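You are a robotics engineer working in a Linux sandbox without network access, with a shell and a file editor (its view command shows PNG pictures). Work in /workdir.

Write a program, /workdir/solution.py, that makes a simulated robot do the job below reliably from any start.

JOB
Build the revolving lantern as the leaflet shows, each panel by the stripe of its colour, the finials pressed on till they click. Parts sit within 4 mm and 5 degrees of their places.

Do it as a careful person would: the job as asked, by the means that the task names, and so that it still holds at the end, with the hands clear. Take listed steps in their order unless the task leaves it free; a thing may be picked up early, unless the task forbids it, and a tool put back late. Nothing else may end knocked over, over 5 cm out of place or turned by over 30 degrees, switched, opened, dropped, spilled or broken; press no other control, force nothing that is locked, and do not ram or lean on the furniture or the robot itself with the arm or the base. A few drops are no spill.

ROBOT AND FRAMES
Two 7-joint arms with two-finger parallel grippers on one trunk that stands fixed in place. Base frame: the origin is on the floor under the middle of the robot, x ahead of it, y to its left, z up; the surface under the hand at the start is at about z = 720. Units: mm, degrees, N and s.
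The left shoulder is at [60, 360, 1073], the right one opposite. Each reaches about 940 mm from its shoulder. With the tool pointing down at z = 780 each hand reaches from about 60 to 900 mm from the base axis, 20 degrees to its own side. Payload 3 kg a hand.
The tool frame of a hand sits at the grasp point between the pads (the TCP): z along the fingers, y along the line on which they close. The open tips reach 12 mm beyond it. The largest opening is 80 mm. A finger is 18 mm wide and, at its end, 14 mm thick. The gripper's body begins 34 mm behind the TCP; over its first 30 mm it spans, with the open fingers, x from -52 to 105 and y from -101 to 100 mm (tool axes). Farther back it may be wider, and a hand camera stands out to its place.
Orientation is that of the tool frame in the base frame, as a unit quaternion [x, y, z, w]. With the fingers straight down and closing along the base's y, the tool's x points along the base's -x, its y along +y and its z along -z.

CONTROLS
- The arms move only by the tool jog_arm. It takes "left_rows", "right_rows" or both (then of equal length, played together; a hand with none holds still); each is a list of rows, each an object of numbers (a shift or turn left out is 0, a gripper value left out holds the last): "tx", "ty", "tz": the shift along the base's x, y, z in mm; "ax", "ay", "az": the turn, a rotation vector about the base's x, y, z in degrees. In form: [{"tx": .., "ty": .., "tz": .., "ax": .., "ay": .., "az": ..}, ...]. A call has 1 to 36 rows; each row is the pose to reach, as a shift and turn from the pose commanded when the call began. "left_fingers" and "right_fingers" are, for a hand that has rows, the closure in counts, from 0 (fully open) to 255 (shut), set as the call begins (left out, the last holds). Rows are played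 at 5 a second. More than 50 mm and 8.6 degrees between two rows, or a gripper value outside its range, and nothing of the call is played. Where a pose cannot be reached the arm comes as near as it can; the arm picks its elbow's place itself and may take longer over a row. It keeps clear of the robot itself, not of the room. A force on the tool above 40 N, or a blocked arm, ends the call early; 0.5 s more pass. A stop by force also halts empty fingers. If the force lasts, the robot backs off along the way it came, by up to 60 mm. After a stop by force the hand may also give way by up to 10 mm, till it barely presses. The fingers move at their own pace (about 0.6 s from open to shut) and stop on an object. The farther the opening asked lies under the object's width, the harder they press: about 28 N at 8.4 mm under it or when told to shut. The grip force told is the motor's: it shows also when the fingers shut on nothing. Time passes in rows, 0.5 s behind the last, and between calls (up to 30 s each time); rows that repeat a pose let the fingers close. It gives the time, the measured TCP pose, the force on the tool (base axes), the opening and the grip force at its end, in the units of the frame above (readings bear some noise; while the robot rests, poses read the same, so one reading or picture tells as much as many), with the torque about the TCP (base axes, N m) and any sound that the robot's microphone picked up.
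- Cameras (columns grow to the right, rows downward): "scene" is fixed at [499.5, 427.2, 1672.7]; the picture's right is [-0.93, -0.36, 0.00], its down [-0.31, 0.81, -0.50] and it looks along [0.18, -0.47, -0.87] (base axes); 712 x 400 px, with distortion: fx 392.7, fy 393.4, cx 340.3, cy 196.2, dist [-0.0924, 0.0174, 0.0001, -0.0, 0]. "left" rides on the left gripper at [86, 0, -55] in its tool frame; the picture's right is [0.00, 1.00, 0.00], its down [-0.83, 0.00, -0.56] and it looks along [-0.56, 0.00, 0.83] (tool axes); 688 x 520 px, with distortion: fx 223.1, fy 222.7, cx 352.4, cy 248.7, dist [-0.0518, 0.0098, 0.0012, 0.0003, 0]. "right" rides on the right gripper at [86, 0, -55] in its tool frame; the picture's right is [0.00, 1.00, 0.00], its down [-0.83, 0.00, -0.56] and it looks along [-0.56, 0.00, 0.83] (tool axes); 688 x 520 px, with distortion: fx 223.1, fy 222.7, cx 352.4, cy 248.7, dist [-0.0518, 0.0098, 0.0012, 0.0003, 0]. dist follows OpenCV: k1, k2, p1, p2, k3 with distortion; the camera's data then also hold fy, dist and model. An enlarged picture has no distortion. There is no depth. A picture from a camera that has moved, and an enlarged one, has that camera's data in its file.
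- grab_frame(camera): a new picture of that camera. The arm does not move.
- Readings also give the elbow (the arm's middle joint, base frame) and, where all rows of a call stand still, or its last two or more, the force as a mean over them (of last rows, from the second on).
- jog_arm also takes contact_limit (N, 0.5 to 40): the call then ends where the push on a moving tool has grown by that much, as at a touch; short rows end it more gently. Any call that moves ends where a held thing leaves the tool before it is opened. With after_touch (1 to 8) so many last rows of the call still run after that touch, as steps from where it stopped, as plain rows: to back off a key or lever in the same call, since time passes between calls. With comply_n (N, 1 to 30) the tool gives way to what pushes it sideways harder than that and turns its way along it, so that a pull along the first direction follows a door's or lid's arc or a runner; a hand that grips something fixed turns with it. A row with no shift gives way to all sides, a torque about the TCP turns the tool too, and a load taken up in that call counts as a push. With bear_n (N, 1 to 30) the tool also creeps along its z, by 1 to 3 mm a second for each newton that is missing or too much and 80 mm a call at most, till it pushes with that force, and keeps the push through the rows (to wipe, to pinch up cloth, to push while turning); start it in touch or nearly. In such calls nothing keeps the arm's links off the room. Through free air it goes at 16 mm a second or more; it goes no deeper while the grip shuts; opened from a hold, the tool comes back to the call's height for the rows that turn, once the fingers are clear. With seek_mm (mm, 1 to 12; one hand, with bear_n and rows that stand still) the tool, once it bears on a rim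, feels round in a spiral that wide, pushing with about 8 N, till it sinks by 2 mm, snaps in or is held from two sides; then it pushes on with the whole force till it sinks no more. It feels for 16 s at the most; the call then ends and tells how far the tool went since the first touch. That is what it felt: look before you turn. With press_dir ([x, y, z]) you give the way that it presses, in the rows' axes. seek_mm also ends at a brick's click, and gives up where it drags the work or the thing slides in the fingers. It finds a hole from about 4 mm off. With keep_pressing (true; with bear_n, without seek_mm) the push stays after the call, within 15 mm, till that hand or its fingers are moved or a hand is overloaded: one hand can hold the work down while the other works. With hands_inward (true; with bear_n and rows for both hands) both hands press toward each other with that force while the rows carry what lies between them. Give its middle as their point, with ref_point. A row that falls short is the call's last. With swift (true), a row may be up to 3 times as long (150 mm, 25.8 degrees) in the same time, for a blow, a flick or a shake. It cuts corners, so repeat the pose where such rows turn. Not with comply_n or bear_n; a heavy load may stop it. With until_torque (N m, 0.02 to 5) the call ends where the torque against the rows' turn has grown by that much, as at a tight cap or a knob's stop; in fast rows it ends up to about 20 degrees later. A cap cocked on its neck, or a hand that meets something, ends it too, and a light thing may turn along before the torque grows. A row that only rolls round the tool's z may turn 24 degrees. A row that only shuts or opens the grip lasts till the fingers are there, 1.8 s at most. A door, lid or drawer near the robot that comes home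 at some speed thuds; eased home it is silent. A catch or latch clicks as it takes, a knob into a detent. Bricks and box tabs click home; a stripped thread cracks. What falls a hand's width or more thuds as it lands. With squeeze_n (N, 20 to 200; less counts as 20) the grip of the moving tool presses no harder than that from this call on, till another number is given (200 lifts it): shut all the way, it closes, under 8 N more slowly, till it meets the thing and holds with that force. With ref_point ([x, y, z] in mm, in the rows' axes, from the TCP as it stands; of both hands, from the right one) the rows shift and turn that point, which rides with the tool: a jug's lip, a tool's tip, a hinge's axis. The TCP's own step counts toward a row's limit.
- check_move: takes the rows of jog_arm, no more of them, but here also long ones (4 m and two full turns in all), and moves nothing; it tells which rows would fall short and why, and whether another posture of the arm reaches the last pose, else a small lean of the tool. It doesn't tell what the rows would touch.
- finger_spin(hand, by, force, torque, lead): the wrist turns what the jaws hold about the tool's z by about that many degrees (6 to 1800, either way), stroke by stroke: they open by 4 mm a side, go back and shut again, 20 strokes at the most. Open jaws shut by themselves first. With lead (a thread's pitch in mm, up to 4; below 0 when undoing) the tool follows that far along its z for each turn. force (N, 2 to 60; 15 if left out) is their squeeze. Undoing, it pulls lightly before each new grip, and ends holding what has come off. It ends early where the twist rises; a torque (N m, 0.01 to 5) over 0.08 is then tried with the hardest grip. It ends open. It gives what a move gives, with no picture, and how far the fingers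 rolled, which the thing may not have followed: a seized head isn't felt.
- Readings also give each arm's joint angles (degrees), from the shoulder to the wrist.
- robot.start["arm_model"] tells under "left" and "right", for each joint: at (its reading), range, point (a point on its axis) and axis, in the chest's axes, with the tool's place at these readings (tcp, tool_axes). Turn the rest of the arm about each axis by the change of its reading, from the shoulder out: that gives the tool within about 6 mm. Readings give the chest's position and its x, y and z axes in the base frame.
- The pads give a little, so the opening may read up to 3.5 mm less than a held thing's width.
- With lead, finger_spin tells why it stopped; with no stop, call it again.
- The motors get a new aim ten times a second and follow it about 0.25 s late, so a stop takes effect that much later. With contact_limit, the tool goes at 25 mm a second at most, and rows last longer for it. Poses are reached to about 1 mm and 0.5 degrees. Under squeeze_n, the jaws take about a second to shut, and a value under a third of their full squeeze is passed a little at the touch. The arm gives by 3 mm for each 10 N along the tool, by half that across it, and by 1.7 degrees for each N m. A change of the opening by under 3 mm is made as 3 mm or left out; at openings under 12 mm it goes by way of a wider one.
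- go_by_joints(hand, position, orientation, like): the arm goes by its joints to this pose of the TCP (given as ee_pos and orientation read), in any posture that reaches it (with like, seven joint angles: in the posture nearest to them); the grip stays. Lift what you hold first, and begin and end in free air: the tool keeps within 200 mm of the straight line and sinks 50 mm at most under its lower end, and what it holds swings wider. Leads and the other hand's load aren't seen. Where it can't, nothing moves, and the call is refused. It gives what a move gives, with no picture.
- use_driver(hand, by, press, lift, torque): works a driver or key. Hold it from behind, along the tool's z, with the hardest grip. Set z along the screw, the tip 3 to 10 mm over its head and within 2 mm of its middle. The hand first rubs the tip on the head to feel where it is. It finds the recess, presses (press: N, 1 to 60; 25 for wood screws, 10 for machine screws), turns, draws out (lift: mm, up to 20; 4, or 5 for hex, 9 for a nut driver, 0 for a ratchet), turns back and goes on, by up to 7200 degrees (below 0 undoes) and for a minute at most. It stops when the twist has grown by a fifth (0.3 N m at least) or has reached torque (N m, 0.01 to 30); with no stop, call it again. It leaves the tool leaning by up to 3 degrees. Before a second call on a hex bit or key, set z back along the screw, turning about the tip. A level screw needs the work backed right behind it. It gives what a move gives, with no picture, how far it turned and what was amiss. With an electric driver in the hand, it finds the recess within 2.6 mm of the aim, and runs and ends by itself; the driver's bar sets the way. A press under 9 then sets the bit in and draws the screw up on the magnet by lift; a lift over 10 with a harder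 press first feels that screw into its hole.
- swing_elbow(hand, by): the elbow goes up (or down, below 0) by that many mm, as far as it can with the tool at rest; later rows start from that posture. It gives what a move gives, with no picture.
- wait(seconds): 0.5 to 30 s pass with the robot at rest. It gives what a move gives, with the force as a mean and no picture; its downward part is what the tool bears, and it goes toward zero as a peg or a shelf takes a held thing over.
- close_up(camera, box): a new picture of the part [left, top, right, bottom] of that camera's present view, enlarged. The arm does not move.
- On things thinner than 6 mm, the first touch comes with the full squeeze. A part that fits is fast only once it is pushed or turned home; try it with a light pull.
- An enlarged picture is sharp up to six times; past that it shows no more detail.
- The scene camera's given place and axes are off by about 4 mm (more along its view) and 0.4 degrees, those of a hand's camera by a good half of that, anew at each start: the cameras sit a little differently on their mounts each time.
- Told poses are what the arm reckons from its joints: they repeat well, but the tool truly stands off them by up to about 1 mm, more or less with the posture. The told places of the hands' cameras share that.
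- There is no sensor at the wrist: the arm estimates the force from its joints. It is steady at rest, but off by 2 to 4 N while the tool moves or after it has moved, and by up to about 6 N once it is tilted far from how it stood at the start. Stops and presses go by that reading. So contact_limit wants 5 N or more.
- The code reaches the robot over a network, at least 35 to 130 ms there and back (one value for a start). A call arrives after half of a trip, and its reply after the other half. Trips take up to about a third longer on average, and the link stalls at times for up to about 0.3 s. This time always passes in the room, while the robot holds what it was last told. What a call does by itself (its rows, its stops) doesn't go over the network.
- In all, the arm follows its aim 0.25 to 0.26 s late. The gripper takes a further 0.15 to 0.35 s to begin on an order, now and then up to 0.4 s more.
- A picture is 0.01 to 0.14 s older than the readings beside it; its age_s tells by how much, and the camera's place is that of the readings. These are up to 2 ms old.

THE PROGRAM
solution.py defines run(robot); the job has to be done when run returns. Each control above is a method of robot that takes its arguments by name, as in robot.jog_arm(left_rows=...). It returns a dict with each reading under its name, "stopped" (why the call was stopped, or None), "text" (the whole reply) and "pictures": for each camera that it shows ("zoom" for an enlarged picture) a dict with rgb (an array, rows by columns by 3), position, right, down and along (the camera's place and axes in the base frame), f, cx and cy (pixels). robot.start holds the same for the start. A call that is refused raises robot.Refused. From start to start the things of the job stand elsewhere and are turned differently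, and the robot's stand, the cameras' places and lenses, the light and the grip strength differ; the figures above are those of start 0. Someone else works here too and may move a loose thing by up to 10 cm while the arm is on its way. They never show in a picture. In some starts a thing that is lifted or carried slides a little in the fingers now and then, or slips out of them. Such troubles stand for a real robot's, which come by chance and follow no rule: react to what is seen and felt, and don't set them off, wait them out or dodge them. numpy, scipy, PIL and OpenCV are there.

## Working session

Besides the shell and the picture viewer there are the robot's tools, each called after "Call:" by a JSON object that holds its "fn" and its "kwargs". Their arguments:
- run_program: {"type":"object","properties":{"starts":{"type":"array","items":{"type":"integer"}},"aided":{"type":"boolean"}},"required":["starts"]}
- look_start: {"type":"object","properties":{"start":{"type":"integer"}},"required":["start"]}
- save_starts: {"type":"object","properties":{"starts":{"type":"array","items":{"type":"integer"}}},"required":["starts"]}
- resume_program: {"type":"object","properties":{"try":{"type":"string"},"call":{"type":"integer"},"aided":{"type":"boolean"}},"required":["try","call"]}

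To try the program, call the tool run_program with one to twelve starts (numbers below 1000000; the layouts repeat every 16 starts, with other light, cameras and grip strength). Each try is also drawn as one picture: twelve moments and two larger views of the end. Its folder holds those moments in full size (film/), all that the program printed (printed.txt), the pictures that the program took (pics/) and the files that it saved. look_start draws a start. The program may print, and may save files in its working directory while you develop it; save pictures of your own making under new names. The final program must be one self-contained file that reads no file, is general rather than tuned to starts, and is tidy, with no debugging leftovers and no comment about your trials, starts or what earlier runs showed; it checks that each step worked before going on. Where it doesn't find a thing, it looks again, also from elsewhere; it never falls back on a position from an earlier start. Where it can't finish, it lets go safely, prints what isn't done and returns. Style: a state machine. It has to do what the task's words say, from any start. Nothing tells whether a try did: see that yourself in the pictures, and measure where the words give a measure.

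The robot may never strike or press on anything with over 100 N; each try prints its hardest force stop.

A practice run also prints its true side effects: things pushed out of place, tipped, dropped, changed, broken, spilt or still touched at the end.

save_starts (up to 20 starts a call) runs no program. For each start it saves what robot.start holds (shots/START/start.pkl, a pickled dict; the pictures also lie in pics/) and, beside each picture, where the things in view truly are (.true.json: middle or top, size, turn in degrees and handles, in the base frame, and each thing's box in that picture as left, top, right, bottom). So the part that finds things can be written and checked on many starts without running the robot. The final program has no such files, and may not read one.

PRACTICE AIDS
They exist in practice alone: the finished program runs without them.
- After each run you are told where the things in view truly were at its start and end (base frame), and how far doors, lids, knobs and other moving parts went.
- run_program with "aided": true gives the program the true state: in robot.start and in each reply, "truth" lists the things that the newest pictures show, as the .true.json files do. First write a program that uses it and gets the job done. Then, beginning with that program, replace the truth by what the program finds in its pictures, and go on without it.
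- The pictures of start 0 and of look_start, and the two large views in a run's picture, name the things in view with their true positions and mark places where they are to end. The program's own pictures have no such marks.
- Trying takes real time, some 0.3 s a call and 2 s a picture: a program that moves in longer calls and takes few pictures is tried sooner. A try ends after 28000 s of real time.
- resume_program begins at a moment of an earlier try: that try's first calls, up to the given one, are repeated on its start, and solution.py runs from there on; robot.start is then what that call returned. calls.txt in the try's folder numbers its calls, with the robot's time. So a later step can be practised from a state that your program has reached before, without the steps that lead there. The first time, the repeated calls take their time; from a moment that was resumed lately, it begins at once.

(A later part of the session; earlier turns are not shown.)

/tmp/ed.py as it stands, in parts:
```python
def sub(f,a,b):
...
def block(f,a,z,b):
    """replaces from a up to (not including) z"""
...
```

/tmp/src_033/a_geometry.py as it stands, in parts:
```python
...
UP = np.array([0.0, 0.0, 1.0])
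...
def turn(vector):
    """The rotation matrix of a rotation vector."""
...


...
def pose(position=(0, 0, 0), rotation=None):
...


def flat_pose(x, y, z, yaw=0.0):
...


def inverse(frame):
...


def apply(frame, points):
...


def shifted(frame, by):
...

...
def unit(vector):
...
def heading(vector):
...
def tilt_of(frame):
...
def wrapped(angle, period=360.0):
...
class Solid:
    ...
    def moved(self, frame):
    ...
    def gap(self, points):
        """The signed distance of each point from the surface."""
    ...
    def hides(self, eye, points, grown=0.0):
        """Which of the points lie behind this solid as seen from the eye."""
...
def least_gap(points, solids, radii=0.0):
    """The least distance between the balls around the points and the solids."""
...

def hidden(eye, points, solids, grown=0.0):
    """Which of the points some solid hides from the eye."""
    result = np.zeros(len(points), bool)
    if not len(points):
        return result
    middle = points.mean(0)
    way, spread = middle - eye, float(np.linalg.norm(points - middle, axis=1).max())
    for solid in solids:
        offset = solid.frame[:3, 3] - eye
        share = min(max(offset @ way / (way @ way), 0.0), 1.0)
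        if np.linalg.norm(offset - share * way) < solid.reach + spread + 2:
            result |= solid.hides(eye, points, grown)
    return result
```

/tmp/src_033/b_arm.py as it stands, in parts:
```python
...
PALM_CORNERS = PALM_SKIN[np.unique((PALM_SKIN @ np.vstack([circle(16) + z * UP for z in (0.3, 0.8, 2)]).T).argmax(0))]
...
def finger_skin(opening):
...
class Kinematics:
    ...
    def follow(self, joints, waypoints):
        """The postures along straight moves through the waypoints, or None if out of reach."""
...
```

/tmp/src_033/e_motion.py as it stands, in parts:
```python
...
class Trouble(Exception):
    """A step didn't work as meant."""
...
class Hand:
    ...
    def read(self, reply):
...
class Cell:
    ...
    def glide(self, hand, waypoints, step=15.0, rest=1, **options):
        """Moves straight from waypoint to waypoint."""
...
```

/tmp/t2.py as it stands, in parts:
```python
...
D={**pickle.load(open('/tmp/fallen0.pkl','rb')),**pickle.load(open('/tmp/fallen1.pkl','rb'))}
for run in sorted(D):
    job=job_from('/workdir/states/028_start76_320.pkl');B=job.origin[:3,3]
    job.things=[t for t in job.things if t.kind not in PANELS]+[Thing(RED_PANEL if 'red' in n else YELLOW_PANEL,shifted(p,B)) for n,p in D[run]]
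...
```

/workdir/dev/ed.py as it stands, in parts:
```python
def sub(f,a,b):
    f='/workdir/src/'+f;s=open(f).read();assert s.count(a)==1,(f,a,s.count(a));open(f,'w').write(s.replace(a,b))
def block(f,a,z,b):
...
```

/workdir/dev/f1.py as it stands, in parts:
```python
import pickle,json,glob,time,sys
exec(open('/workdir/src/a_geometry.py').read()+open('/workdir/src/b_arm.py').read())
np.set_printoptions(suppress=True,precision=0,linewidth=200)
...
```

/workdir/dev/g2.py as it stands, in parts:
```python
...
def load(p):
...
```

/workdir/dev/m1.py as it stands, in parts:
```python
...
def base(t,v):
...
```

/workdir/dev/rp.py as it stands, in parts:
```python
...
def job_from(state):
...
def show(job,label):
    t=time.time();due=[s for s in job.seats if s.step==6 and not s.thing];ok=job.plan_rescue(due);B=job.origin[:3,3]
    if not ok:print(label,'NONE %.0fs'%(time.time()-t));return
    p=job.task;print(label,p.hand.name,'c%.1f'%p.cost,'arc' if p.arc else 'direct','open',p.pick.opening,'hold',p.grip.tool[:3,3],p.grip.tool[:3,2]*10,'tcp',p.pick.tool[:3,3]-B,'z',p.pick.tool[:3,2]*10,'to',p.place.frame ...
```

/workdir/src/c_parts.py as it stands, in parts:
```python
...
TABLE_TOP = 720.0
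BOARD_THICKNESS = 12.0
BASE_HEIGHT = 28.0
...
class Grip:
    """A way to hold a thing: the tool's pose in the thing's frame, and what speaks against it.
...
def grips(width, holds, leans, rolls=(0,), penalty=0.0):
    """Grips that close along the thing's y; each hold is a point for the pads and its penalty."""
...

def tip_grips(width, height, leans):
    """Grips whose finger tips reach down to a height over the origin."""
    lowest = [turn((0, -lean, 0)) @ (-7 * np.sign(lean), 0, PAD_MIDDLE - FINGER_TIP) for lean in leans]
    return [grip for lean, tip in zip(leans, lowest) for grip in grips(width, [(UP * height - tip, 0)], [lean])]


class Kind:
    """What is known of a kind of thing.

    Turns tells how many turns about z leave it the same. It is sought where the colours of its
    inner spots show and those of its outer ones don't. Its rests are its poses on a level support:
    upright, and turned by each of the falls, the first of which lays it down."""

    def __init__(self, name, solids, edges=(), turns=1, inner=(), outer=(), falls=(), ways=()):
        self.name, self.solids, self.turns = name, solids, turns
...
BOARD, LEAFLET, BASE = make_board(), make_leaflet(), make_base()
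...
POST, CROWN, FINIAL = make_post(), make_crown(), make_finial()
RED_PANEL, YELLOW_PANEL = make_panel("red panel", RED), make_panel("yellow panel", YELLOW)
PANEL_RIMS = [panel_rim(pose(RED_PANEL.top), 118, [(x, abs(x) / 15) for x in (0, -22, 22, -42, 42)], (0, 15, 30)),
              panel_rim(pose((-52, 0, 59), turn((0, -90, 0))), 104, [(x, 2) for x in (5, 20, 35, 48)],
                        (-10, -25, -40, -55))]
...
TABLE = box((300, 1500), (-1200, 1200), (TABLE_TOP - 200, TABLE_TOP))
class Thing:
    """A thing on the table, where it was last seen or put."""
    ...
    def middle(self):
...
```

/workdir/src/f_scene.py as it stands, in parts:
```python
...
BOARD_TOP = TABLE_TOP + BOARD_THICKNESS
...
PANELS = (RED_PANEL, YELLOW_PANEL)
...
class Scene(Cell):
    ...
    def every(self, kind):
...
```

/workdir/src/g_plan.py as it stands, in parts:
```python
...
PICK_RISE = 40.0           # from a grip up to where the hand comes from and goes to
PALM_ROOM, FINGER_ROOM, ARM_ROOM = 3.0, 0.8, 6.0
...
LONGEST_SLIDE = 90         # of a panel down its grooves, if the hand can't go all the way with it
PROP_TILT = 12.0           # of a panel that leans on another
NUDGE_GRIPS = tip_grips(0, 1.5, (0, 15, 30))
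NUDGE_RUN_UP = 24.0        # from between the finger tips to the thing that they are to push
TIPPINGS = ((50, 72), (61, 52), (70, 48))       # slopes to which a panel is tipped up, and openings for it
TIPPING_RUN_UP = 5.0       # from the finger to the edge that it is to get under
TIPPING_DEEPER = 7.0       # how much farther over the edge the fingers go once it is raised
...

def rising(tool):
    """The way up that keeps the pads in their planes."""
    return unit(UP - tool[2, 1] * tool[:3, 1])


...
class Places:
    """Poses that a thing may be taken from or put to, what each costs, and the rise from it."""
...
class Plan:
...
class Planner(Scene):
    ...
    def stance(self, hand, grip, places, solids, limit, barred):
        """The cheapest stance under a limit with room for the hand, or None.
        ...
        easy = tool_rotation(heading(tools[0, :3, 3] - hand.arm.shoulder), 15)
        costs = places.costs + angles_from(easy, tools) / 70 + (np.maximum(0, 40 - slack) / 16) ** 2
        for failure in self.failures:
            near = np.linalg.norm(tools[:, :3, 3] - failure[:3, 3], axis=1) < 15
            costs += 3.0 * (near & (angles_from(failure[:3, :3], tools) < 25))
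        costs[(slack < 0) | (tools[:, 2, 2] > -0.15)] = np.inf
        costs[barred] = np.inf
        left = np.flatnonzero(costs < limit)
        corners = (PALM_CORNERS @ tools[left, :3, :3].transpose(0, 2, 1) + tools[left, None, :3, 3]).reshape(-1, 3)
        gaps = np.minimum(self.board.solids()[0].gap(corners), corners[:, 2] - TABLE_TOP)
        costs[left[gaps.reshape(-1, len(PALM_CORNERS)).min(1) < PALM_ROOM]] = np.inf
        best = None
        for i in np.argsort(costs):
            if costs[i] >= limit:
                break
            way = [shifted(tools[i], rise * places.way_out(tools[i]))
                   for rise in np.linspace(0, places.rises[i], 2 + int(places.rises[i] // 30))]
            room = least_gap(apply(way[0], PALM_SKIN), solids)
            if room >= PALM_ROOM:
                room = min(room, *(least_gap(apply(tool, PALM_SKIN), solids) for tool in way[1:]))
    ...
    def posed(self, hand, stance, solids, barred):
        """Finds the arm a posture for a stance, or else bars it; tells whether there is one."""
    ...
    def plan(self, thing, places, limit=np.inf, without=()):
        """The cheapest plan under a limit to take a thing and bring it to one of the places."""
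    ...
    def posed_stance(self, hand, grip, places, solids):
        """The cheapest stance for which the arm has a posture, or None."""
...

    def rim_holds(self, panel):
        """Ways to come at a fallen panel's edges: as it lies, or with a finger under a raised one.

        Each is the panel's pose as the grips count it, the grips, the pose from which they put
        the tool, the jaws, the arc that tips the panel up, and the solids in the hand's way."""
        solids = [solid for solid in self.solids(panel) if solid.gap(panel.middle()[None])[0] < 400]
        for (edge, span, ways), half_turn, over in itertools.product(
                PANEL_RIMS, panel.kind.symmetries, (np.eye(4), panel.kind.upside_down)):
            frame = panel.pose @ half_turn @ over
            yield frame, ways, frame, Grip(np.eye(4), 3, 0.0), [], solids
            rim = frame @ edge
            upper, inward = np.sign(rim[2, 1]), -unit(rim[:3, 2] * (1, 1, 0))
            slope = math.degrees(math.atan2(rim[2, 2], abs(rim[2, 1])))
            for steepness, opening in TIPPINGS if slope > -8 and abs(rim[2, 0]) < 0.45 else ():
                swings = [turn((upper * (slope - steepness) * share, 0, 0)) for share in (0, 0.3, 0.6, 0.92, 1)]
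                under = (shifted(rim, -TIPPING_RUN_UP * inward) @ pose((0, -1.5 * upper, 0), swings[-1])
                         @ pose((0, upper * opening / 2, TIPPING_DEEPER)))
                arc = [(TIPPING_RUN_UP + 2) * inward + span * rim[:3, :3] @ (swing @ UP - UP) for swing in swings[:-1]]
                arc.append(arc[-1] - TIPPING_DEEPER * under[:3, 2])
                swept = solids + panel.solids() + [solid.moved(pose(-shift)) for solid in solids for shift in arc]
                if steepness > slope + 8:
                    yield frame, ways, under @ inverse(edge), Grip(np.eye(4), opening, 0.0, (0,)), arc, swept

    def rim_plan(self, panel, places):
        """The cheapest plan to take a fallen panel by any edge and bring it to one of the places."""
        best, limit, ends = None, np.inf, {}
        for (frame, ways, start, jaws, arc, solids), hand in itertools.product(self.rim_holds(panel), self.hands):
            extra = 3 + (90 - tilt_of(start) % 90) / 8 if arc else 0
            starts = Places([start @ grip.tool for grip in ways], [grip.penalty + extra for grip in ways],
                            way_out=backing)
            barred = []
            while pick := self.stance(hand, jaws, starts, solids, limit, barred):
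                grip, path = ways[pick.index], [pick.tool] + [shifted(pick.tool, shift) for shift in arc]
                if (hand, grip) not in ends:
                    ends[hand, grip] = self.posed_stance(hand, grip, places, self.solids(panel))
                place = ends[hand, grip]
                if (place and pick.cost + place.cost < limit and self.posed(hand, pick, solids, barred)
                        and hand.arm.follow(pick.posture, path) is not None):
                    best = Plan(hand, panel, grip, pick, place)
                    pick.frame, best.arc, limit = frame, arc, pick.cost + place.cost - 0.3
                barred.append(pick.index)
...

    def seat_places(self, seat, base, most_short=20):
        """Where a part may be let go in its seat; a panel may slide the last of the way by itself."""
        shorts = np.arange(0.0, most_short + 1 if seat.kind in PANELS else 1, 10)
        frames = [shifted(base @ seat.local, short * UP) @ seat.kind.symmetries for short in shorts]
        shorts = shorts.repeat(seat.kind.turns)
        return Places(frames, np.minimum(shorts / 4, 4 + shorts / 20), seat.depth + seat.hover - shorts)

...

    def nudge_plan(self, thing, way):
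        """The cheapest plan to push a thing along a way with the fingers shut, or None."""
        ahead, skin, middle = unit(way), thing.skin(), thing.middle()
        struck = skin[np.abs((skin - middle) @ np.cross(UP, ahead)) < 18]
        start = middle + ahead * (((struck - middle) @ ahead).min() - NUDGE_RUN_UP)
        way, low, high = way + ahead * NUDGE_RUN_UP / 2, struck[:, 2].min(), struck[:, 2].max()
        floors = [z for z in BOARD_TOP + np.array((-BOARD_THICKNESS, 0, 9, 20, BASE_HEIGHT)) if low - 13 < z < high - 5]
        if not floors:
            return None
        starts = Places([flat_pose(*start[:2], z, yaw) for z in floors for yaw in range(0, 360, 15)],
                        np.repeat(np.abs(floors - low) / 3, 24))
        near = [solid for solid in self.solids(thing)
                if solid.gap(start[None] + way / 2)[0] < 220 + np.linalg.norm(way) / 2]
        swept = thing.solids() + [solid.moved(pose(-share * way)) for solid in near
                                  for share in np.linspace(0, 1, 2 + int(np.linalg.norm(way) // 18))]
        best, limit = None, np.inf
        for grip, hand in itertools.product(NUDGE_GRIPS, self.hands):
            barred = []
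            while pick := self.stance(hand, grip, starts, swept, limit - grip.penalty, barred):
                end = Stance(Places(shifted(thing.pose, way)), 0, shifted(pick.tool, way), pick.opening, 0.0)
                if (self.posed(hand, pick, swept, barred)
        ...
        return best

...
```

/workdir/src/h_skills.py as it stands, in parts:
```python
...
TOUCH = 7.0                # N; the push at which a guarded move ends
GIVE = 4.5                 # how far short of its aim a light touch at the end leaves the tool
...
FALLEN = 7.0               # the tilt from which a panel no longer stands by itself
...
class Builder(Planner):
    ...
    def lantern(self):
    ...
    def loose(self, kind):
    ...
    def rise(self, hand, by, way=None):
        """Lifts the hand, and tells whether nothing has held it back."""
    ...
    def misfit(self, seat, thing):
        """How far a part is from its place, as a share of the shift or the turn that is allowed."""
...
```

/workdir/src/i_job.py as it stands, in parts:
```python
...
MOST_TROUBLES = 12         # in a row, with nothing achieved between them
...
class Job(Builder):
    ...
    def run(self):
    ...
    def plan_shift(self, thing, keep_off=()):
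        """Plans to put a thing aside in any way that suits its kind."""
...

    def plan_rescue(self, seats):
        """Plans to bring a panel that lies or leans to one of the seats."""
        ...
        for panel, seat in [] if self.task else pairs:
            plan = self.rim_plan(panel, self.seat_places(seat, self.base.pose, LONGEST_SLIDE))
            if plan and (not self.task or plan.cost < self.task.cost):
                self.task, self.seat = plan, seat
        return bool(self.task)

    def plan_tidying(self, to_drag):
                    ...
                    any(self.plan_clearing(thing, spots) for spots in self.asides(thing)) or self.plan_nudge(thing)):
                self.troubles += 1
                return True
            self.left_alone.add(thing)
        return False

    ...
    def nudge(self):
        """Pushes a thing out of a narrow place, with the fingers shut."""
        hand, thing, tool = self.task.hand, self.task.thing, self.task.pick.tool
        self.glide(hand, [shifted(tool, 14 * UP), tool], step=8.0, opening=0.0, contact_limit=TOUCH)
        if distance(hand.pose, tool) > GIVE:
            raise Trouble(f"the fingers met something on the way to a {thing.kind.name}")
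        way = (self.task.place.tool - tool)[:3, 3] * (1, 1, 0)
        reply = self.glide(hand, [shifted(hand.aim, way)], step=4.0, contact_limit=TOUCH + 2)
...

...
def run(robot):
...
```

```bash
cd /workdir; cat > /tmp/e2.py <<'E'
exec(open('/workdir/dev/ed.py').read())
sub('c_parts.py',"[(x, abs(x) / 15) for x in (0, -22, 22, -42, 42)], (0, 15, 30))","[(x, (x / 27) ** 2) for x in (0, -22, 22, -42, 42, -53, 53)], (0, 15, 30))")
sub('g_plan.py',"TIPPINGS = ((50, 72), (61, 52), (70, 48))       # slopes to which a panel is tipped up, and openings for it",
 "TIPPINGS = ((50, 72), (61, 52), (70, 48), (90, 30))     # slopes to tip a panel up to, and openings for them")
block('g_plan.py','    def rim_holds(self','    def seat_places','''    def rim_holds(self, panel):
        """Ways to come at a fallen panel's edges: as it lies, or with a finger under a raised one.

        Each is the panel's pose as the grips count it, the grips, the pose that they are to put
        the tool from, the jaws, and the arc that tips the panel up."""
        for (edge, span, ways), half_turn, over in itertools.product(
                PANEL_RIMS, panel.kind.symmetries, (np.eye(4), panel.kind.upside_down)):
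            frame = panel.pose @ half_turn @ over
            yield frame, ways, frame, Grip(np.eye(4), 3, 0.0), []
            rim = frame @ edge
            upper, inward = np.sign(rim[2, 1]), -unit(rim[:3, 2] * (1, 1, 0))
            slope = math.degrees(math.atan2(rim[2, 2], abs(rim[2, 1])))
            for steepness, opening in TIPPINGS if slope > -8 and abs(rim[2, 0]) < 0.45 else ():
                swings = [turn((upper * (slope - steepness) * share, 0, 0)) for share in (0, 0.3, 0.6, 0.92, 1)]
                under = (shifted(rim, -TIPPING_RUN_UP * inward) @ pose((0, -1.5 * upper, 0), swings[-1])
                         @ pose((0, upper * opening / 2, TIPPING_DEEPER)))
                arc = [(TIPPING_RUN_UP + 2) * inward + span * rim[:3, :3] @ (swing @ UP - UP) for swing in swings[:-1]]
                arc.append(arc[-1] - TIPPING_DEEPER * under[:3, 2])
                if 8 < steepness - slope < 78:
                    jaws = Grip(np.eye(4), opening, 1 + ((steepness - slope) / 30) ** 2, (0,))
                    yield frame, ways, under @ inverse(edge), jaws, arc

    def rim_plan(self, panel, places, limit=np.inf, good_enough=0.0):
        """The cheapest plan under a limit to take a fallen panel by any edge and bring it to the places."""
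        others, best, ends = self.solids(panel), None, {}
        near = [solid for solid in others if solid.gap(panel.middle()[None])[0] < 330]
        for frame, ways, start, jaws, arc in sorted(self.rim_holds(panel), key=lambda hold: hold[3].penalty):
            tools = start @ np.array([grip.tool for grip in ways])
            corners = np.vstack([PALM_CORNERS, finger_skin(jaws.width + jaws.spares[-1])[::12]])
            cramped = gaps_at(tools, corners, near) < FINGER_ROOM
            if cramped.all():
                continue
            starts = Places(tools, [grip.penalty + jaws.penalty for grip in ways], way_out=backing)
            solids = near + panel.solids() * bool(arc) + [solid.moved(pose(-shift)) for shift in arc for solid in near]
            for hand in self.hands:
                barred = list(np.flatnonzero(cramped))
                while pick := self.stance(hand, jaws, starts, solids, limit - LEAST_COST, barred):
                    grip, path = ways[pick.index], [pick.tool] + [shifted(pick.tool, shift) for shift in arc]
                    if (hand, grip) not in ends:
                        ends[hand, grip] = self.posed_stance(hand, grip, places, others)
                    place = ends[hand, grip]
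                    if (place and pick.cost + place.cost < limit and self.posed(hand, pick, solids, barred)
                            and hand.arm.follow(pick.posture, path) is not None):
                        best = Plan(hand, panel, grip, pick, place)
                        pick.frame, best.arc, limit = frame, arc, pick.cost + place.cost - 1.5
                        if limit < good_enough:
                            return best
                    barred.append(pick.index)
        return best

''')
sub('g_plan.py',"limit - LEAST_COST","limit")
sub('g_plan.py','''        corners = (PALM_CORNERS @ tools[left, :3, :3].transpose(0, 2, 1) + tools[left, None, :3, 3]).reshape(-1, 3)
        gaps = np.minimum(self.board.solids()[0].gap(corners), corners[:, 2] - TABLE_TOP)
        costs[left[gaps.reshape(-1, len(PALM_CORNERS)).min(1) < PALM_ROOM]] = np.inf
''','''        if not len(left):
            return None
        costs[left[gaps_at(tools[left], PALM_CORNERS, self.board.solids() + [TABLE]) < PALM_ROOM]] = np.inf
''')
sub('a_geometry.py','''def hidden(eye''','''def gaps_at(frames, points, solids):
    """The least distance between some points and the solids, with the points in each of the frames."""
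    placed = (points @ frames[:, :3, :3].transpose(0, 2, 1) + frames[:, None, :3, 3]).reshape(-1, 3)
    return np.min([solid.gap(placed) for solid in solids], 0).reshape(len(frames), -1).min(1)


def hidden(eye''')
sub('i_job.py','''            plan = self.rim_plan(panel, self.seat_places(seat, self.base.pose, LONGEST_SLIDE))
            if plan and (not self.task or plan.cost < self.task.cost):
''','''            places = self.seat_places(seat, self.base.pose, LONGEST_SLIDE)
            if plan := self.rim_plan(panel, places, self.task.cost - 2 if self.task else np.inf):
''')
sub('g_plan.py',"pick.frame, best.arc, limit = frame, arc, pick.cost + place.cost - 1.5","pick.frame, best.arc, best.cost = frame, arc, pick.cost + place.cost\n                        limit = best.cost - 1.5")
E
python /tmp/e2.py; python - <<'E'
s=open('/tmp/t2.py').read().replace("for run in sorted(D):","for run in sorted(D):\n    if run[-3:] in('102','105'):continue")
s+='''
import cProfile,pstats
def mk(kind,mid,rot):return Thing(kind,pose(np.array(mid)-rot@kind.middle,rot))
job=job_from('/workdir/states/028_start76_320.pkl');B=job.origin[:3,3]
job.things=[t for t in job.things if t.kind not in PANELS]+[mk(RED_PANEL,(869,-410,733.6),turn((0,0,-174))@turn((90,0,0)))]
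pr=cProfile.Profile();pr.enable();show(job,'far');pr.disable();pstats.Stats(pr).sort_stats('cumtime').print_stats(12)
'''
open('/tmp/t2.py','w').write(s)
E
python /tmp/t2.py | cut -c1-200
```

```text
027_start101 [  -6.2 -173.    51.4] 28 right c7.1 arc open 30 hold [ 22.   0. 112.] [  0.   0. -10.] tcp [   9.5 -148.7  103.9] z [  0.  -0. -10.] to [ 0.3 58.6 28.4] 2s
027_start103 [   0.5 -212.5   53.5] 26 right c17.7 arc open 30 hold [ 53.   0. 112.] [  0.   0. -10.] tcp [  17.7 -159.8  107.2] z [  0.   0. -10.] to [ 0.3 58.6 78.4] 14s
027_start104 [   7.9 -193.8   56.3] 17 right c12.1 direct open 19 hold [ 37.7   0.  112. ] [  0.9   0.  -10. ] tcp [  26.1 -157.4  107. ] z [-2.8  1.1 -9.5] to [ 0.3 58.6 38.4] 3s
027_start106 [  -5.1 -133.1    1.2] 90 NONE 2s
027_start107 [-11.3 -84.4  28.8] 101 right c26.3 arc open 72 hold [-49.    0.   64.5] [ 9.8  0.  -1.7] tcp [-40.5 -96.6  49.6] z [ 5.8  2.5 -7.7] to [  0.3  58.6 118.4] 22s
028_start76 [-11.5 -82.5  56.3] 18 NONE 2s
far NONE 1s
         183799 function calls in 1.390 seconds

   Ordered by: cumulative time
   List reduced from 142 to 12 due to restriction <12>

   ncalls  tottime  percall  cumtime  percall filename:lineno(function)
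        1    0.000    0.000    1.390    1.390 <string>:9(show)
        1    0.000    0.000    1.390    1.390 all:2388(plan_rescue)
        2    0.011    0.006    1.355    0.677 all:1946(rim_plan)
     3626    0.299    0.000    1.227    0.000 all:121(gap)
       68    0.007    0.000    1.211    0.018 all:192(gaps_at)
    11568    0.934    0.000    0.934    0.000 {method 'reduce' of 'numpy.ufunc' objects}
     3630    0.002    0.000    0.655    0.000 {method 'max' of 'numpy.ndarray' objects}
     5646    0.002    0.000    0.266    0.000 {method 'sum' of 'numpy.ndarray' objects}
      404    0.009    0.000    0.093    0.000 all:1837(stance)
        4    0.006    0.002    0.049    0.012 all:180(least_gap)
```

```bash
cd /workdir; python - <<'E'
exec(open('/workdir/dev/ed.py').read())
block('a_geometry.py','    def gap(self, points):','    def hides(','''    def gap(self, points):
        """The signed distance of each point from the surface."""
        local = self.frame[:3, :3].T @ (points - self.frame[:3, 3]).T
        if self.is_round:
            over = np.array([np.hypot(local[0], local[1]) - self.half[0], np.abs(local[2]) - self.half[2]])
        else:
            over = np.abs(local) - self.half[:, None]
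        return np.sqrt((np.maximum(over, 0) ** 2).sum(0)) + np.minimum(over.max(0), 0)

''')
E
grep -n "\.gap(" src/*.py | cut -c1-170; cat > /tmp/t3.py <<'E'
exec(open('/workdir/dev/rp.py').read())
def mk(kind,mid,rot):return Thing(kind,pose(np.array(mid)-rot@kind.middle,rot))
job=job_from('/workdir/states/028_start76_320.pkl');B=job.origin[:3,3]
print(job.board.pose[:3,3]-B,B)
p=mk(RED_PANEL,(869,-410,733.6),turn((0,0,-174))@turn((90,0,0)))
job.things=[t for t in job.things if t.kind not in PANELS]+[p]
for frame,ways,start,jaws,arc in job.rim_holds(p):
    if not arc:continue
    tools = start @ np.array([grip.tool for grip in ways])
    a=gaps_at(tools,PALM_CORNERS,job.solids(p));b=gaps_at(tools,finger_skin(jaws.width)[::12],job.solids(p));i=np.minimum(a,b).argmax()
    print(jaws.width,tools[i,:3,3]-B,tools[i,:3,2]*10,'%.1f %.1f'%(a[i],b[i]))
E
python /tmp/t3.py
```

```text
src/a_geometry.py:187:            least = min(least, float((solid.gap(points) - radii).min()))
src/a_geometry.py:194:    return np.min([solid.gap(placed) for solid in solids], 0).reshape(len(frames), -1).min(1)
src/b_arm.py:16:PALM_SKIN = PALM_SKIN[np.min([solid.gap(PALM_SKIN) for solid in PALM], 0) > -1.0]
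src/f_scene.py:146:            gaps = np.min([solid.gap(thing.skin()) for solid in other.solids()], 0)
src/g_plan.py:217:        near = [solid for solid in others if solid.gap(panel.middle()[None])[0] < 330]
src/g_plan.py:259:        room, away = (np.min([solid.gap(points + 12 * UP) for solid in solids], 0) - radius
src/g_plan.py:295:            headroom = min(solid.gap(over[None] + way)[0] for solid in tall)
src/g_plan.py:319:                if solid.gap(start[None] + way / 2)[0] < 220 + np.linalg.norm(way) / 2]
src/i_job.py:111:            gap = min(solid.gap(palms).min() for solid in thing.solids())
[-42.3  -0.2 -12. ] [ 760.1 -180.   731.6]
72 [  51.9 -194.9   29. ] [ 0.7 -6.4 -7.7] -4.1 -3.3
52 [ 126.1 -183.3   19.3] [ 0.5 -4.8 -8.7] 1.5 -2.6
48 [ 127.  -184.1   15.2] [-2.2 -3.6 -9.1] -0.4 -0.1
72 [ 135.1 -268.4   29. ] [-0.7  6.4 -7.7] 2.8 2.3
52 [ 136.2 -272.    19.2] [-3.1  4.4 -8.4] 8.1 5.1
48 [ 136.2 -271.2   15.2] [-2.9  3.  -9.1] 20.0 7.1
72 [ 125.8 -187.2   29. ] [ 3.2 -5.9 -7.4] -2.6 0.3
52 [ 126.1 -183.3   19.3] [ 0.5 -4.8 -8.7] 1.5 0.6
48 [ 125.6 -185.3   12.4] [ 2.9 -3.  -9.1] 3.4 2.0
72 [ 135.1 -268.4   29. ] [-0.7  6.4 -7.7] 2.8 2.3
52 [ 154.6 -270.1   19.2] [ 2.1  4.9 -8.4] 8.1 5.1
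48 [ 134.6 -271.4   15.2] [ 2.2  3.6 -9.1] 8.5 6.4
72 [ 142. -221.   29.] [-6.1 -2.4 -7.5] 1.0 2.6
52 [ 145.8 -220.6   19.2] [-4.6 -2.2 -8.6] 6.2 4.8
48 [ 145.  -220.7   15.3] [-3.2 -2.1 -9.3] 6.7 6.8
72 [ 143.2 -232.    29. ] [-6.5  1.1 -7.5] 1.0 2.0
52 [ 151.4 -274.4   19.2] [-4.9  1.2 -8.6] 10.0 4.8
48 [ 150.6 -274.4   15.3] [-3.5  1.4 -9.3] 18.5 6.8
72 [  76.6 -227.9   26.7] [ 6.5 -1.1 -7.5] -3.7 -4.8
52 [  72.4 -228.3   16.6] [ 4.9 -1.2 -8.6] -4.2 -4.1
48 [  68.2 -185.5   12.5] [ 3.5 -1.4 -9.3] -2.4 -3.7
72 [  77.7 -238.9   26.7] [ 6.1  2.4 -7.5] -3.7 -4.4
52 [  78.2 -282.8   16.4] [ 3.9  4.7 -7.9] -4.3 -4.5
48 [  77.5 -282.9   15.1] [ 2.6  4.5 -8.5] 3.8 -4.3
```

```bash
cd /workdir; cat > /tmp/e3.py <<'E'
exec(open('/workdir/dev/ed.py').read())
block('g_plan.py','    def nudge_plan(self','        near = [solid for solid in self.solids(thing)\n','''    def panel_nudges(self, panel):
        """Straight ways along which a fallen panel can be pushed to bare an edge, the shortest first.

        One that leans goes along its foot; one that lies goes a little way or over the board's edge."""
        skin, on_board = panel.skin() + UP, inverse(self.board.pose)
        others = self.solids(panel, *self.every(FINIAL))
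        leans, tightest = np.ptp(skin[:, 2]) > 50, min(least_gap(skin, others), 1.0) - 1.5
        level = np.cross(UP, panel.pose[:3, 1]) if leans else panel.pose[:3, 0] * (1, 1, 0)
        ways = []
        for angle in (0, 180) if leans else range(0, 360, 15):
            for length in range(5, 45 if leans else 260, 5):
                way = length * turn((0, 0, angle)) @ unit(level)
                beyond = (np.abs(apply(on_board, skin + way)[:, :2]) - self.board.kind.solids[0].half[:2]).max(1)
                if least_gap(skin + way, others) < tightest or (not leans and np.mean(beyond > 0) > 0.4):
                    break
                juts = not leans and length > 20 and np.mean(beyond > 0) > 0.27
                if juts or (length in (25, 40) and skin[:, 2].max() > BOARD_TOP + 12):
                    ways.append((length + 2 * abs(wrapped(angle, 90)), way))
                if juts:
                    break
        return [way for _, way in sorted(ways, key=lambda pair: pair[0])]

    def nudge_plan(self, thing, way):
        """The cheapest plan to push a thing along a way with the fingers shut, or None."""
        ahead, skin = unit(way), thing.skin()
        middle = skin[skin[:, 2] < skin[:, 2].min() + 34].mean(0)
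        struck = skin[np.abs((skin - middle) @ np.cross(UP, ahead)) < 14]
        back = ((struck - middle) @ ahead).min()
        struck = struck[(struck - middle) @ ahead < back + 10]
        start = middle + ahead * (back - NUDGE_RUN_UP)
        way, low, high = way + ahead * NUDGE_RUN_UP / 2, struck[:, 2].min(), struck[:, 2].max()
        floors = [z for z in BOARD_TOP + np.array((-BOARD_THICKNESS, 0, 9, 20, BASE_HEIGHT)) if low - 13 < z < high - 1]
        if not floors:
            return None
        options = [(z, yaw) for z in floors for yaw in range(0, 360, 15)]
        starts = Places([flat_pose(*start[:2], z, heading(ahead) + yaw) for z, yaw in options],
                        [abs(z - low) / 3 + abs(wrapped(yaw, 90)) / 8 for z, yaw in options])
''')
sub('i_job.py','''    def plan_rescue(self, seats):''','''    def plan_panel_nudge(self, panel, places):
        """Plans to push a fallen panel to where it can be taken, or first a finial out of its way."""
        before = panel.pose
        for way in self.panel_nudges(panel)[:16]:
            room = [solid.moved(pose(share * way)) for solid in panel.solids() for share in np.linspace(0, 1, 5)]
            finials = [thing for thing in self.loose(FINIAL) if least_gap(thing.skin(), room) < 12]
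            self.things, things = [thing for thing in self.things if thing not in finials], self.things
            self.task = self.nudge_plan(panel, way)
            panel.pose = shifted(before, way)
            helps = self.task and self.rim_plan(panel, places, good_enough=np.inf)
            self.things, panel.pose = things, before
            if helps and (not finials or any(self.plan_shift(finial, room) for finial in finials)):
                return True
        return False

    def plan_rescue(self, seats):''')
sub('i_job.py','''        self.troubles += 1
        if self.troubles <= MOST_TROUBLES and (
                any(self.plan_shift(part) for part in strays)
''','''        fallen = [part for part in parts if part.kind in PANELS and tilt_of(part.pose) > FALLEN]
        self.troubles += 1
        if self.troubles <= MOST_TROUBLES and (
                any(self.plan_panel_nudge(part, self.seat_places(seat, self.base.pose, LONGEST_SLIDE))
                    for part in fallen)
                or any(self.plan_shift(part) for part in strays)
''')
block('i_job.py','''        self.glide(hand, [shifted(tool, 14 * UP), tool], step=8.0, opening=0.0, contact_limit=TOUCH)''','''        way = (self.task.place.tool - tool)''','''        self.glide(hand, [shifted(tool, 10 * UP)], step=8.0, rest=0, opening=0.0, contact_limit=TOUCH)
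        self.glide(hand, [shifted(tool, -4 * UP)], step=2.0, contact_limit=TOUCH)
        if hand.pose[2, 3] > tool[2, 3] + GIVE:
            raise Trouble(f"the fingers met something on the way to a {thing.kind.name}")
        hand.aim = shifted(hand.aim, (hand.pose[2, 3] - hand.aim[2, 3] + 0.7) * UP)
''')
E
python /tmp/e3.py; grep -n "hand.aim = shifted(hand.aim, (hand.pose" -A14 src/i_job.py
```

```text
308:        hand.aim = shifted(hand.aim, (hand.pose[2, 3] - hand.aim[2, 3] + 0.7) * UP)
309-        way = (self.task.place.tool - tool)[:3, 3] * (1, 1, 0)
310-        reply = self.glide(hand, [shifted(hand.aim, way)], step=4.0, contact_limit=TOUCH + 2)
311-        self.note("push", off=hand.pose[:3, 3] - tool[:3, 3], way=way, reply=reply)  #dev
312-        thing.pose = shifted(thing.pose, (hand.pose - tool)[:3, 3] * (0.8, 0.8, 0))
313-        thing.in_doubt, self.mishap = True, thing.middle()
314-        self.left_alone.discard(thing)
315-        self.glide(hand, [shifted(hand.aim, 2 * UP - 5 * unit(way))], rest=0)
316-        self.rise(hand, PICK_RISE, UP)
317-        return self.choose
318-
319-    def drag(self):
320-        """Draws the base to the site, with a finger in each of its wells."""
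321-        hand, tool = self.task.hand, self.task.pick.tool
322-        self.glide(hand, [shifted(tool, 12 * UP)], step=8.0, rest=0, contact_limit=TOUCH)
```

```bash
cd /workdir; python - <<'E'
exec(open('/workdir/dev/ed.py').read())
sub('i_job.py','''        hand.aim = shifted(hand.aim, (hand.pose[2, 3] - hand.aim[2, 3] + 0.7) * UP)
        way = (self.task.place.tool - tool)[:3, 3] * (1, 1, 0)
        reply = self.glide(hand, [shifted(hand.aim, way)], step=4.0, contact_limit=TOUCH + 2)
''','''        level = shifted(tool, max(hand.pose[2, 3] - tool[2, 3] + 0.7, -2.0) * UP)
        way = (self.task.place.tool - tool)[:3, 3] * (1, 1, 0)
        self.glide(hand, [level])
        reply = self.glide(hand, [shifted(level, way)], step=4.0, contact_limit=TOUCH + 2)
''')
s=open('dev/rp.py').read()
s=s.replace("    if not ok:print(label,'NONE %.0fs'%(time.time()-t));return\n","""    if not ok:
        f=[p for k in PANELS for p in job.loose(k) if tilt_of(p.pose)>7][0];seat=[s for s in due if s.kind is f.kind][-1]
        job.things=[t for t in job.things if t is f or t.kind not in PANELS or t in job.lantern()]
        ok=job.plan_panel_nudge(f,job.seat_places(seat,job.base.pose,90));label+=' nudge %s %s'%(job.task and job.task.thing.kind.name,job.task and (job.task.place.frame-job.task.pick.frame)[:3,3])
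    if not ok:print(label,'NONE %.0fs'%(time.time()-t));return
""");open('dev/rp.py','w').write(s)
s=open('/tmp/t2.py').read().replace("pr=cProfile.Profile();pr.enable();","").replace(";pr.disable();pstats.Stats(pr).sort_stats('cumtime').print_stats(12)","");open('/tmp/t2.py','w').write(s)
E
python /tmp/t2.py | cut -c1-260
```

```text
027_start101 [  -6.2 -173.    51.4] 28 right c7.1 arc open 30 hold [ 22.   0. 112.] [  0.   0. -10.] tcp [   9.5 -148.7  103.9] z [  0.  -0. -10.] to [ 0.3 58.6 28.4] 1s
027_start103 [   0.5 -212.5   53.5] 26 right c17.7 arc open 30 hold [ 53.   0. 112.] [  0.   0. -10.] tcp [  17.7 -159.8  107.2] z [  0.   0. -10.] to [ 0.3 58.6 78.4] 7s
027_start104 [   7.9 -193.8   56.3] 17 right c12.1 direct open 19 hold [ 37.7   0.  112. ] [  0.9   0.  -10. ] tcp [  26.1 -157.4  107. ] z [-2.8  1.1 -9.5] to [ 0.3 58.6 38.4] 2s
027_start106 [  -5.1 -133.1    1.2] 90 nudge None None NONE 2s
027_start107 [-11.3 -84.4  28.8] 101 right c26.3 arc open 72 hold [-49.    0.   64.5] [ 9.8  0.  -1.7] tcp [-40.5 -96.6  49.6] z [ 5.8  2.5 -7.7] to [  0.3  58.6 118.4] 7s
028_start76 [-11.5 -82.5  56.3] 18 nudge None None NONE 6s
far nudge None None NONE 1s
```

```bash
cd /workdir; cat > /tmp/t4.py <<'E'
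exec(open('/workdir/dev/rp.py').read())
D={**pickle.load(open('/tmp/fallen0.pkl','rb')),**pickle.load(open('/tmp/fallen1.pkl','rb'))}
for run in ('027_start106','028_start76'):
    job=job_from('/workdir/states/028_start76_320.pkl');B=job.origin[:3,3]
    job.things=[t for t in job.things if t.kind not in PANELS]+[Thing(RED_PANEL if 'red' in n else YELLOW_PANEL,shifted(p,B)) for n,p in D[run]]
    for seat in job.seats:
        if seat.step==6:seat.thing=next((p for p in job.loose(seat.kind) if job.misfit(seat,p)<1),None)
    f=[t for t in job.things if t.kind in PANELS and tilt_of(t.pose)>7][0]
    job.things=[t for t in job.things if t is f or t.kind not in PANELS or t in job.lantern()]
    seat=[s for s in job.seats if s.kind is f.kind][-1];pl=job.seat_places(seat,job.base.pose,90)
    print(run,f.skin().min(0)-B,f.skin().max(0)-B,f.pose[:3,0]*10,least_gap(f.skin(),job.solids(f)))
    for way in job.panel_nudges(f)[:8]:
        p=job.nudge_plan(f,way);b=f.pose;f.pose=shifted(b,way);t=time.time();r=job.rim_plan(f,pl,good_enough=np.inf);f.pose=b
        print(way,p and (p.cost,p.pick.tool[:3,3]-B,p.pick.tool[:3,2]*10),r and r.cost,'%.1f'%(time.time()-t))
E
python /tmp/t4.py
```

```text
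027_start106 [ -64.3 -185.4   -0.5] [ 54.1 -80.9   2.9] [  0. -10.  -0.] -0.5180825977059778
[-170.    -0.7    0. ] None 26.959276508365182 2.0
028_start76 [ -65.4 -107.8   -0.3] [ 42.5 -57.1 112.8] [-9.9 -1.  -0. ] -1.3382055451747372
[-24.9  -2.6   0. ] None 14.78452955967493 0.2
[-39.8  -4.1   0. ] None 12.066708643639398 0.2
```

```bash
cd /workdir; python - <<'E'
exec(open('/workdir/dev/ed.py').read())
block('c_parts.py','def tip_grips(','class Kind:','''def tip_grips(width, height, leans, rolls=(0,)):
    """Grips whose finger tips reach down to a height over the origin."""
    result = grips(width, [(0 * UP, 0)], leans, rolls)
    for grip in result:
        tips = apply(grip.tool, finger_skin(width))
        lowest = tips[tips[:, 2] < tips[:, 2].min() + 0.01].mean(0)
        grip.tool = shifted(grip.tool, height * UP - lowest * (1, 0, 1))
    return result


''')
sub('g_plan.py',"NUDGE_GRIPS = tip_grips(0, 1.5, (0, 15, 30))","NUDGE_GRIPS = tip_grips(0, 1.5, (0, 15, 30), (0, -17, 17))")
block('g_plan.py','    def nudge_plan(self','        near = [solid for solid in self.solids(thing)\n','''    def nudge_plan(self, thing, way):
        """The cheapest plan to move a thing along a way with the fingers shut, or None.

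        They bear on a panel that lies; anything else is pushed from behind."""
        ahead, skin = unit(way), thing.skin()
        if is_lying_panel(thing):
            start = thing.middle() + 4 * UP
            options = [(start[2], yaw, 0.0) for yaw in range(0, 360, 15)]
        else:
            middle = skin[skin[:, 2] < skin[:, 2].min() + 34].mean(0)
            struck = skin[np.abs((skin - middle) @ np.cross(UP, ahead)) < 14]
            back = ((struck - middle) @ ahead).min()
            heights = struck[(struck - middle) @ ahead < back + 10, 2]
            start, way = middle + ahead * (back - NUDGE_RUN_UP), way + ahead * NUDGE_RUN_UP / 2
            options = [(z, yaw, abs(z - heights.min()) / 3 + abs(wrapped(yaw, 90)) / 8)
                       for z in BOARD_TOP + np.array((-BOARD_THICKNESS, 0, 9, 20, BASE_HEIGHT))
                       for yaw in range(0, 360, 15) if heights.min() - 13 < z < heights.max() - 5]
        if not options:
            return None
        starts = Places([flat_pose(*start[:2], z, heading(ahead) + yaw) for z, yaw, _ in options],
                        [cost for *_, cost in options])
''')
sub('g_plan.py',"leans, tightest = np.ptp(skin[:, 2]) > 50, min","leans, tightest = not is_lying_panel(panel), min")
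sub('g_plan.py','''def rising(tool):''','''def is_lying_panel(thing):
    return thing.kind in PANELS and np.ptp(thing.skin()[:, 2]) < 50


def rising(tool):''')
block('i_job.py','''        """Pushes a thing out of a narrow place''','''        way = (self.task.place.tool - tool)''','''        """Moves a thing out of a narrow place with the fingers shut, just over the ground or bearing on it."""
        hand, thing, tool = self.task.hand, self.task.thing, self.task.pick.tool
        feel, lift = (9.0, -1.8) if is_lying_panel(thing) else (4.0, 0.7)
        self.glide(hand, [shifted(tool, 10 * UP)], step=8.0, rest=0, opening=0.0, contact_limit=TOUCH)
        self.glide(hand, [shifted(tool, -feel * UP)], step=2.0, contact_limit=TOUCH)
        if hand.pose[2, 3] > tool[2, 3] + GIVE:
            raise Trouble(f"the fingers met something on the way to a {thing.kind.name}")
        level = shifted(tool, (hand.pose[2, 3] - tool[2, 3] + lift) * UP)
''')
sub('i_job.py',"self.glide(hand, [shifted(hand.aim, 2 * UP - 5 * unit(way))], rest=0)\n        self.rise(hand, PICK_RISE, UP)\n        return self.choose\n\n    def drag","self.glide(hand, [shifted(hand.aim, 5 * UP - 4 * unit(way))], rest=0)\n        self.rise(hand, PICK_RISE, UP)\n        return self.choose\n\n    def drag")
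E
cat > /tmp/t5.py <<'E'
exec(open('/workdir/dev/off.py').read())
print([g.tool[:3,3] for g in BASE.grips][:6])
E
python /tmp/t5.py; sed 's#/workdir/src#/tmp/src_033#' dev/off.py > /tmp/off0.py; python -c "
exec(open('/tmp/off0.py').read());print([g.tool[:3,3] for g in BASE.grips][:6])"; python /tmp/t4.py
```

```text
[array([ 0.,  0., 34.]), array([-4.8,  0. , 35. ]), array([ 4.8,  0. , 35. ]), array([-2.5,  0. , 35.7]), array([ 2.5,  0. , 35.7]), array([-4.8,  0. , 35. ])]
[array([ 0.,  0., 34.]), array([-4.8,  0. , 35. ]), array([ 4.8,  0. , 35. ]), array([-2.5,  0. , 35.7]), array([ 2.5,  0. , 35.7]), array([-4.8,  0. , 35. ])]
027_start106 [ -64.3 -185.4   -0.5] [ 54.1 -80.9   2.9] [  0. -10.  -0.] -0.5180825977059778
[-170.    -0.7    0. ] None 26.959276508365182 2.1
028_start76 [ -65.4 -107.8   -0.3] [ 42.5 -57.1 112.8] [-9.9 -1.  -0. ] -1.3382055451747372
[-24.9  -2.6   0. ] None 14.78452955967493 0.2
[-39.8  -4.1   0. ] None 12.066708643639398 0.2
```

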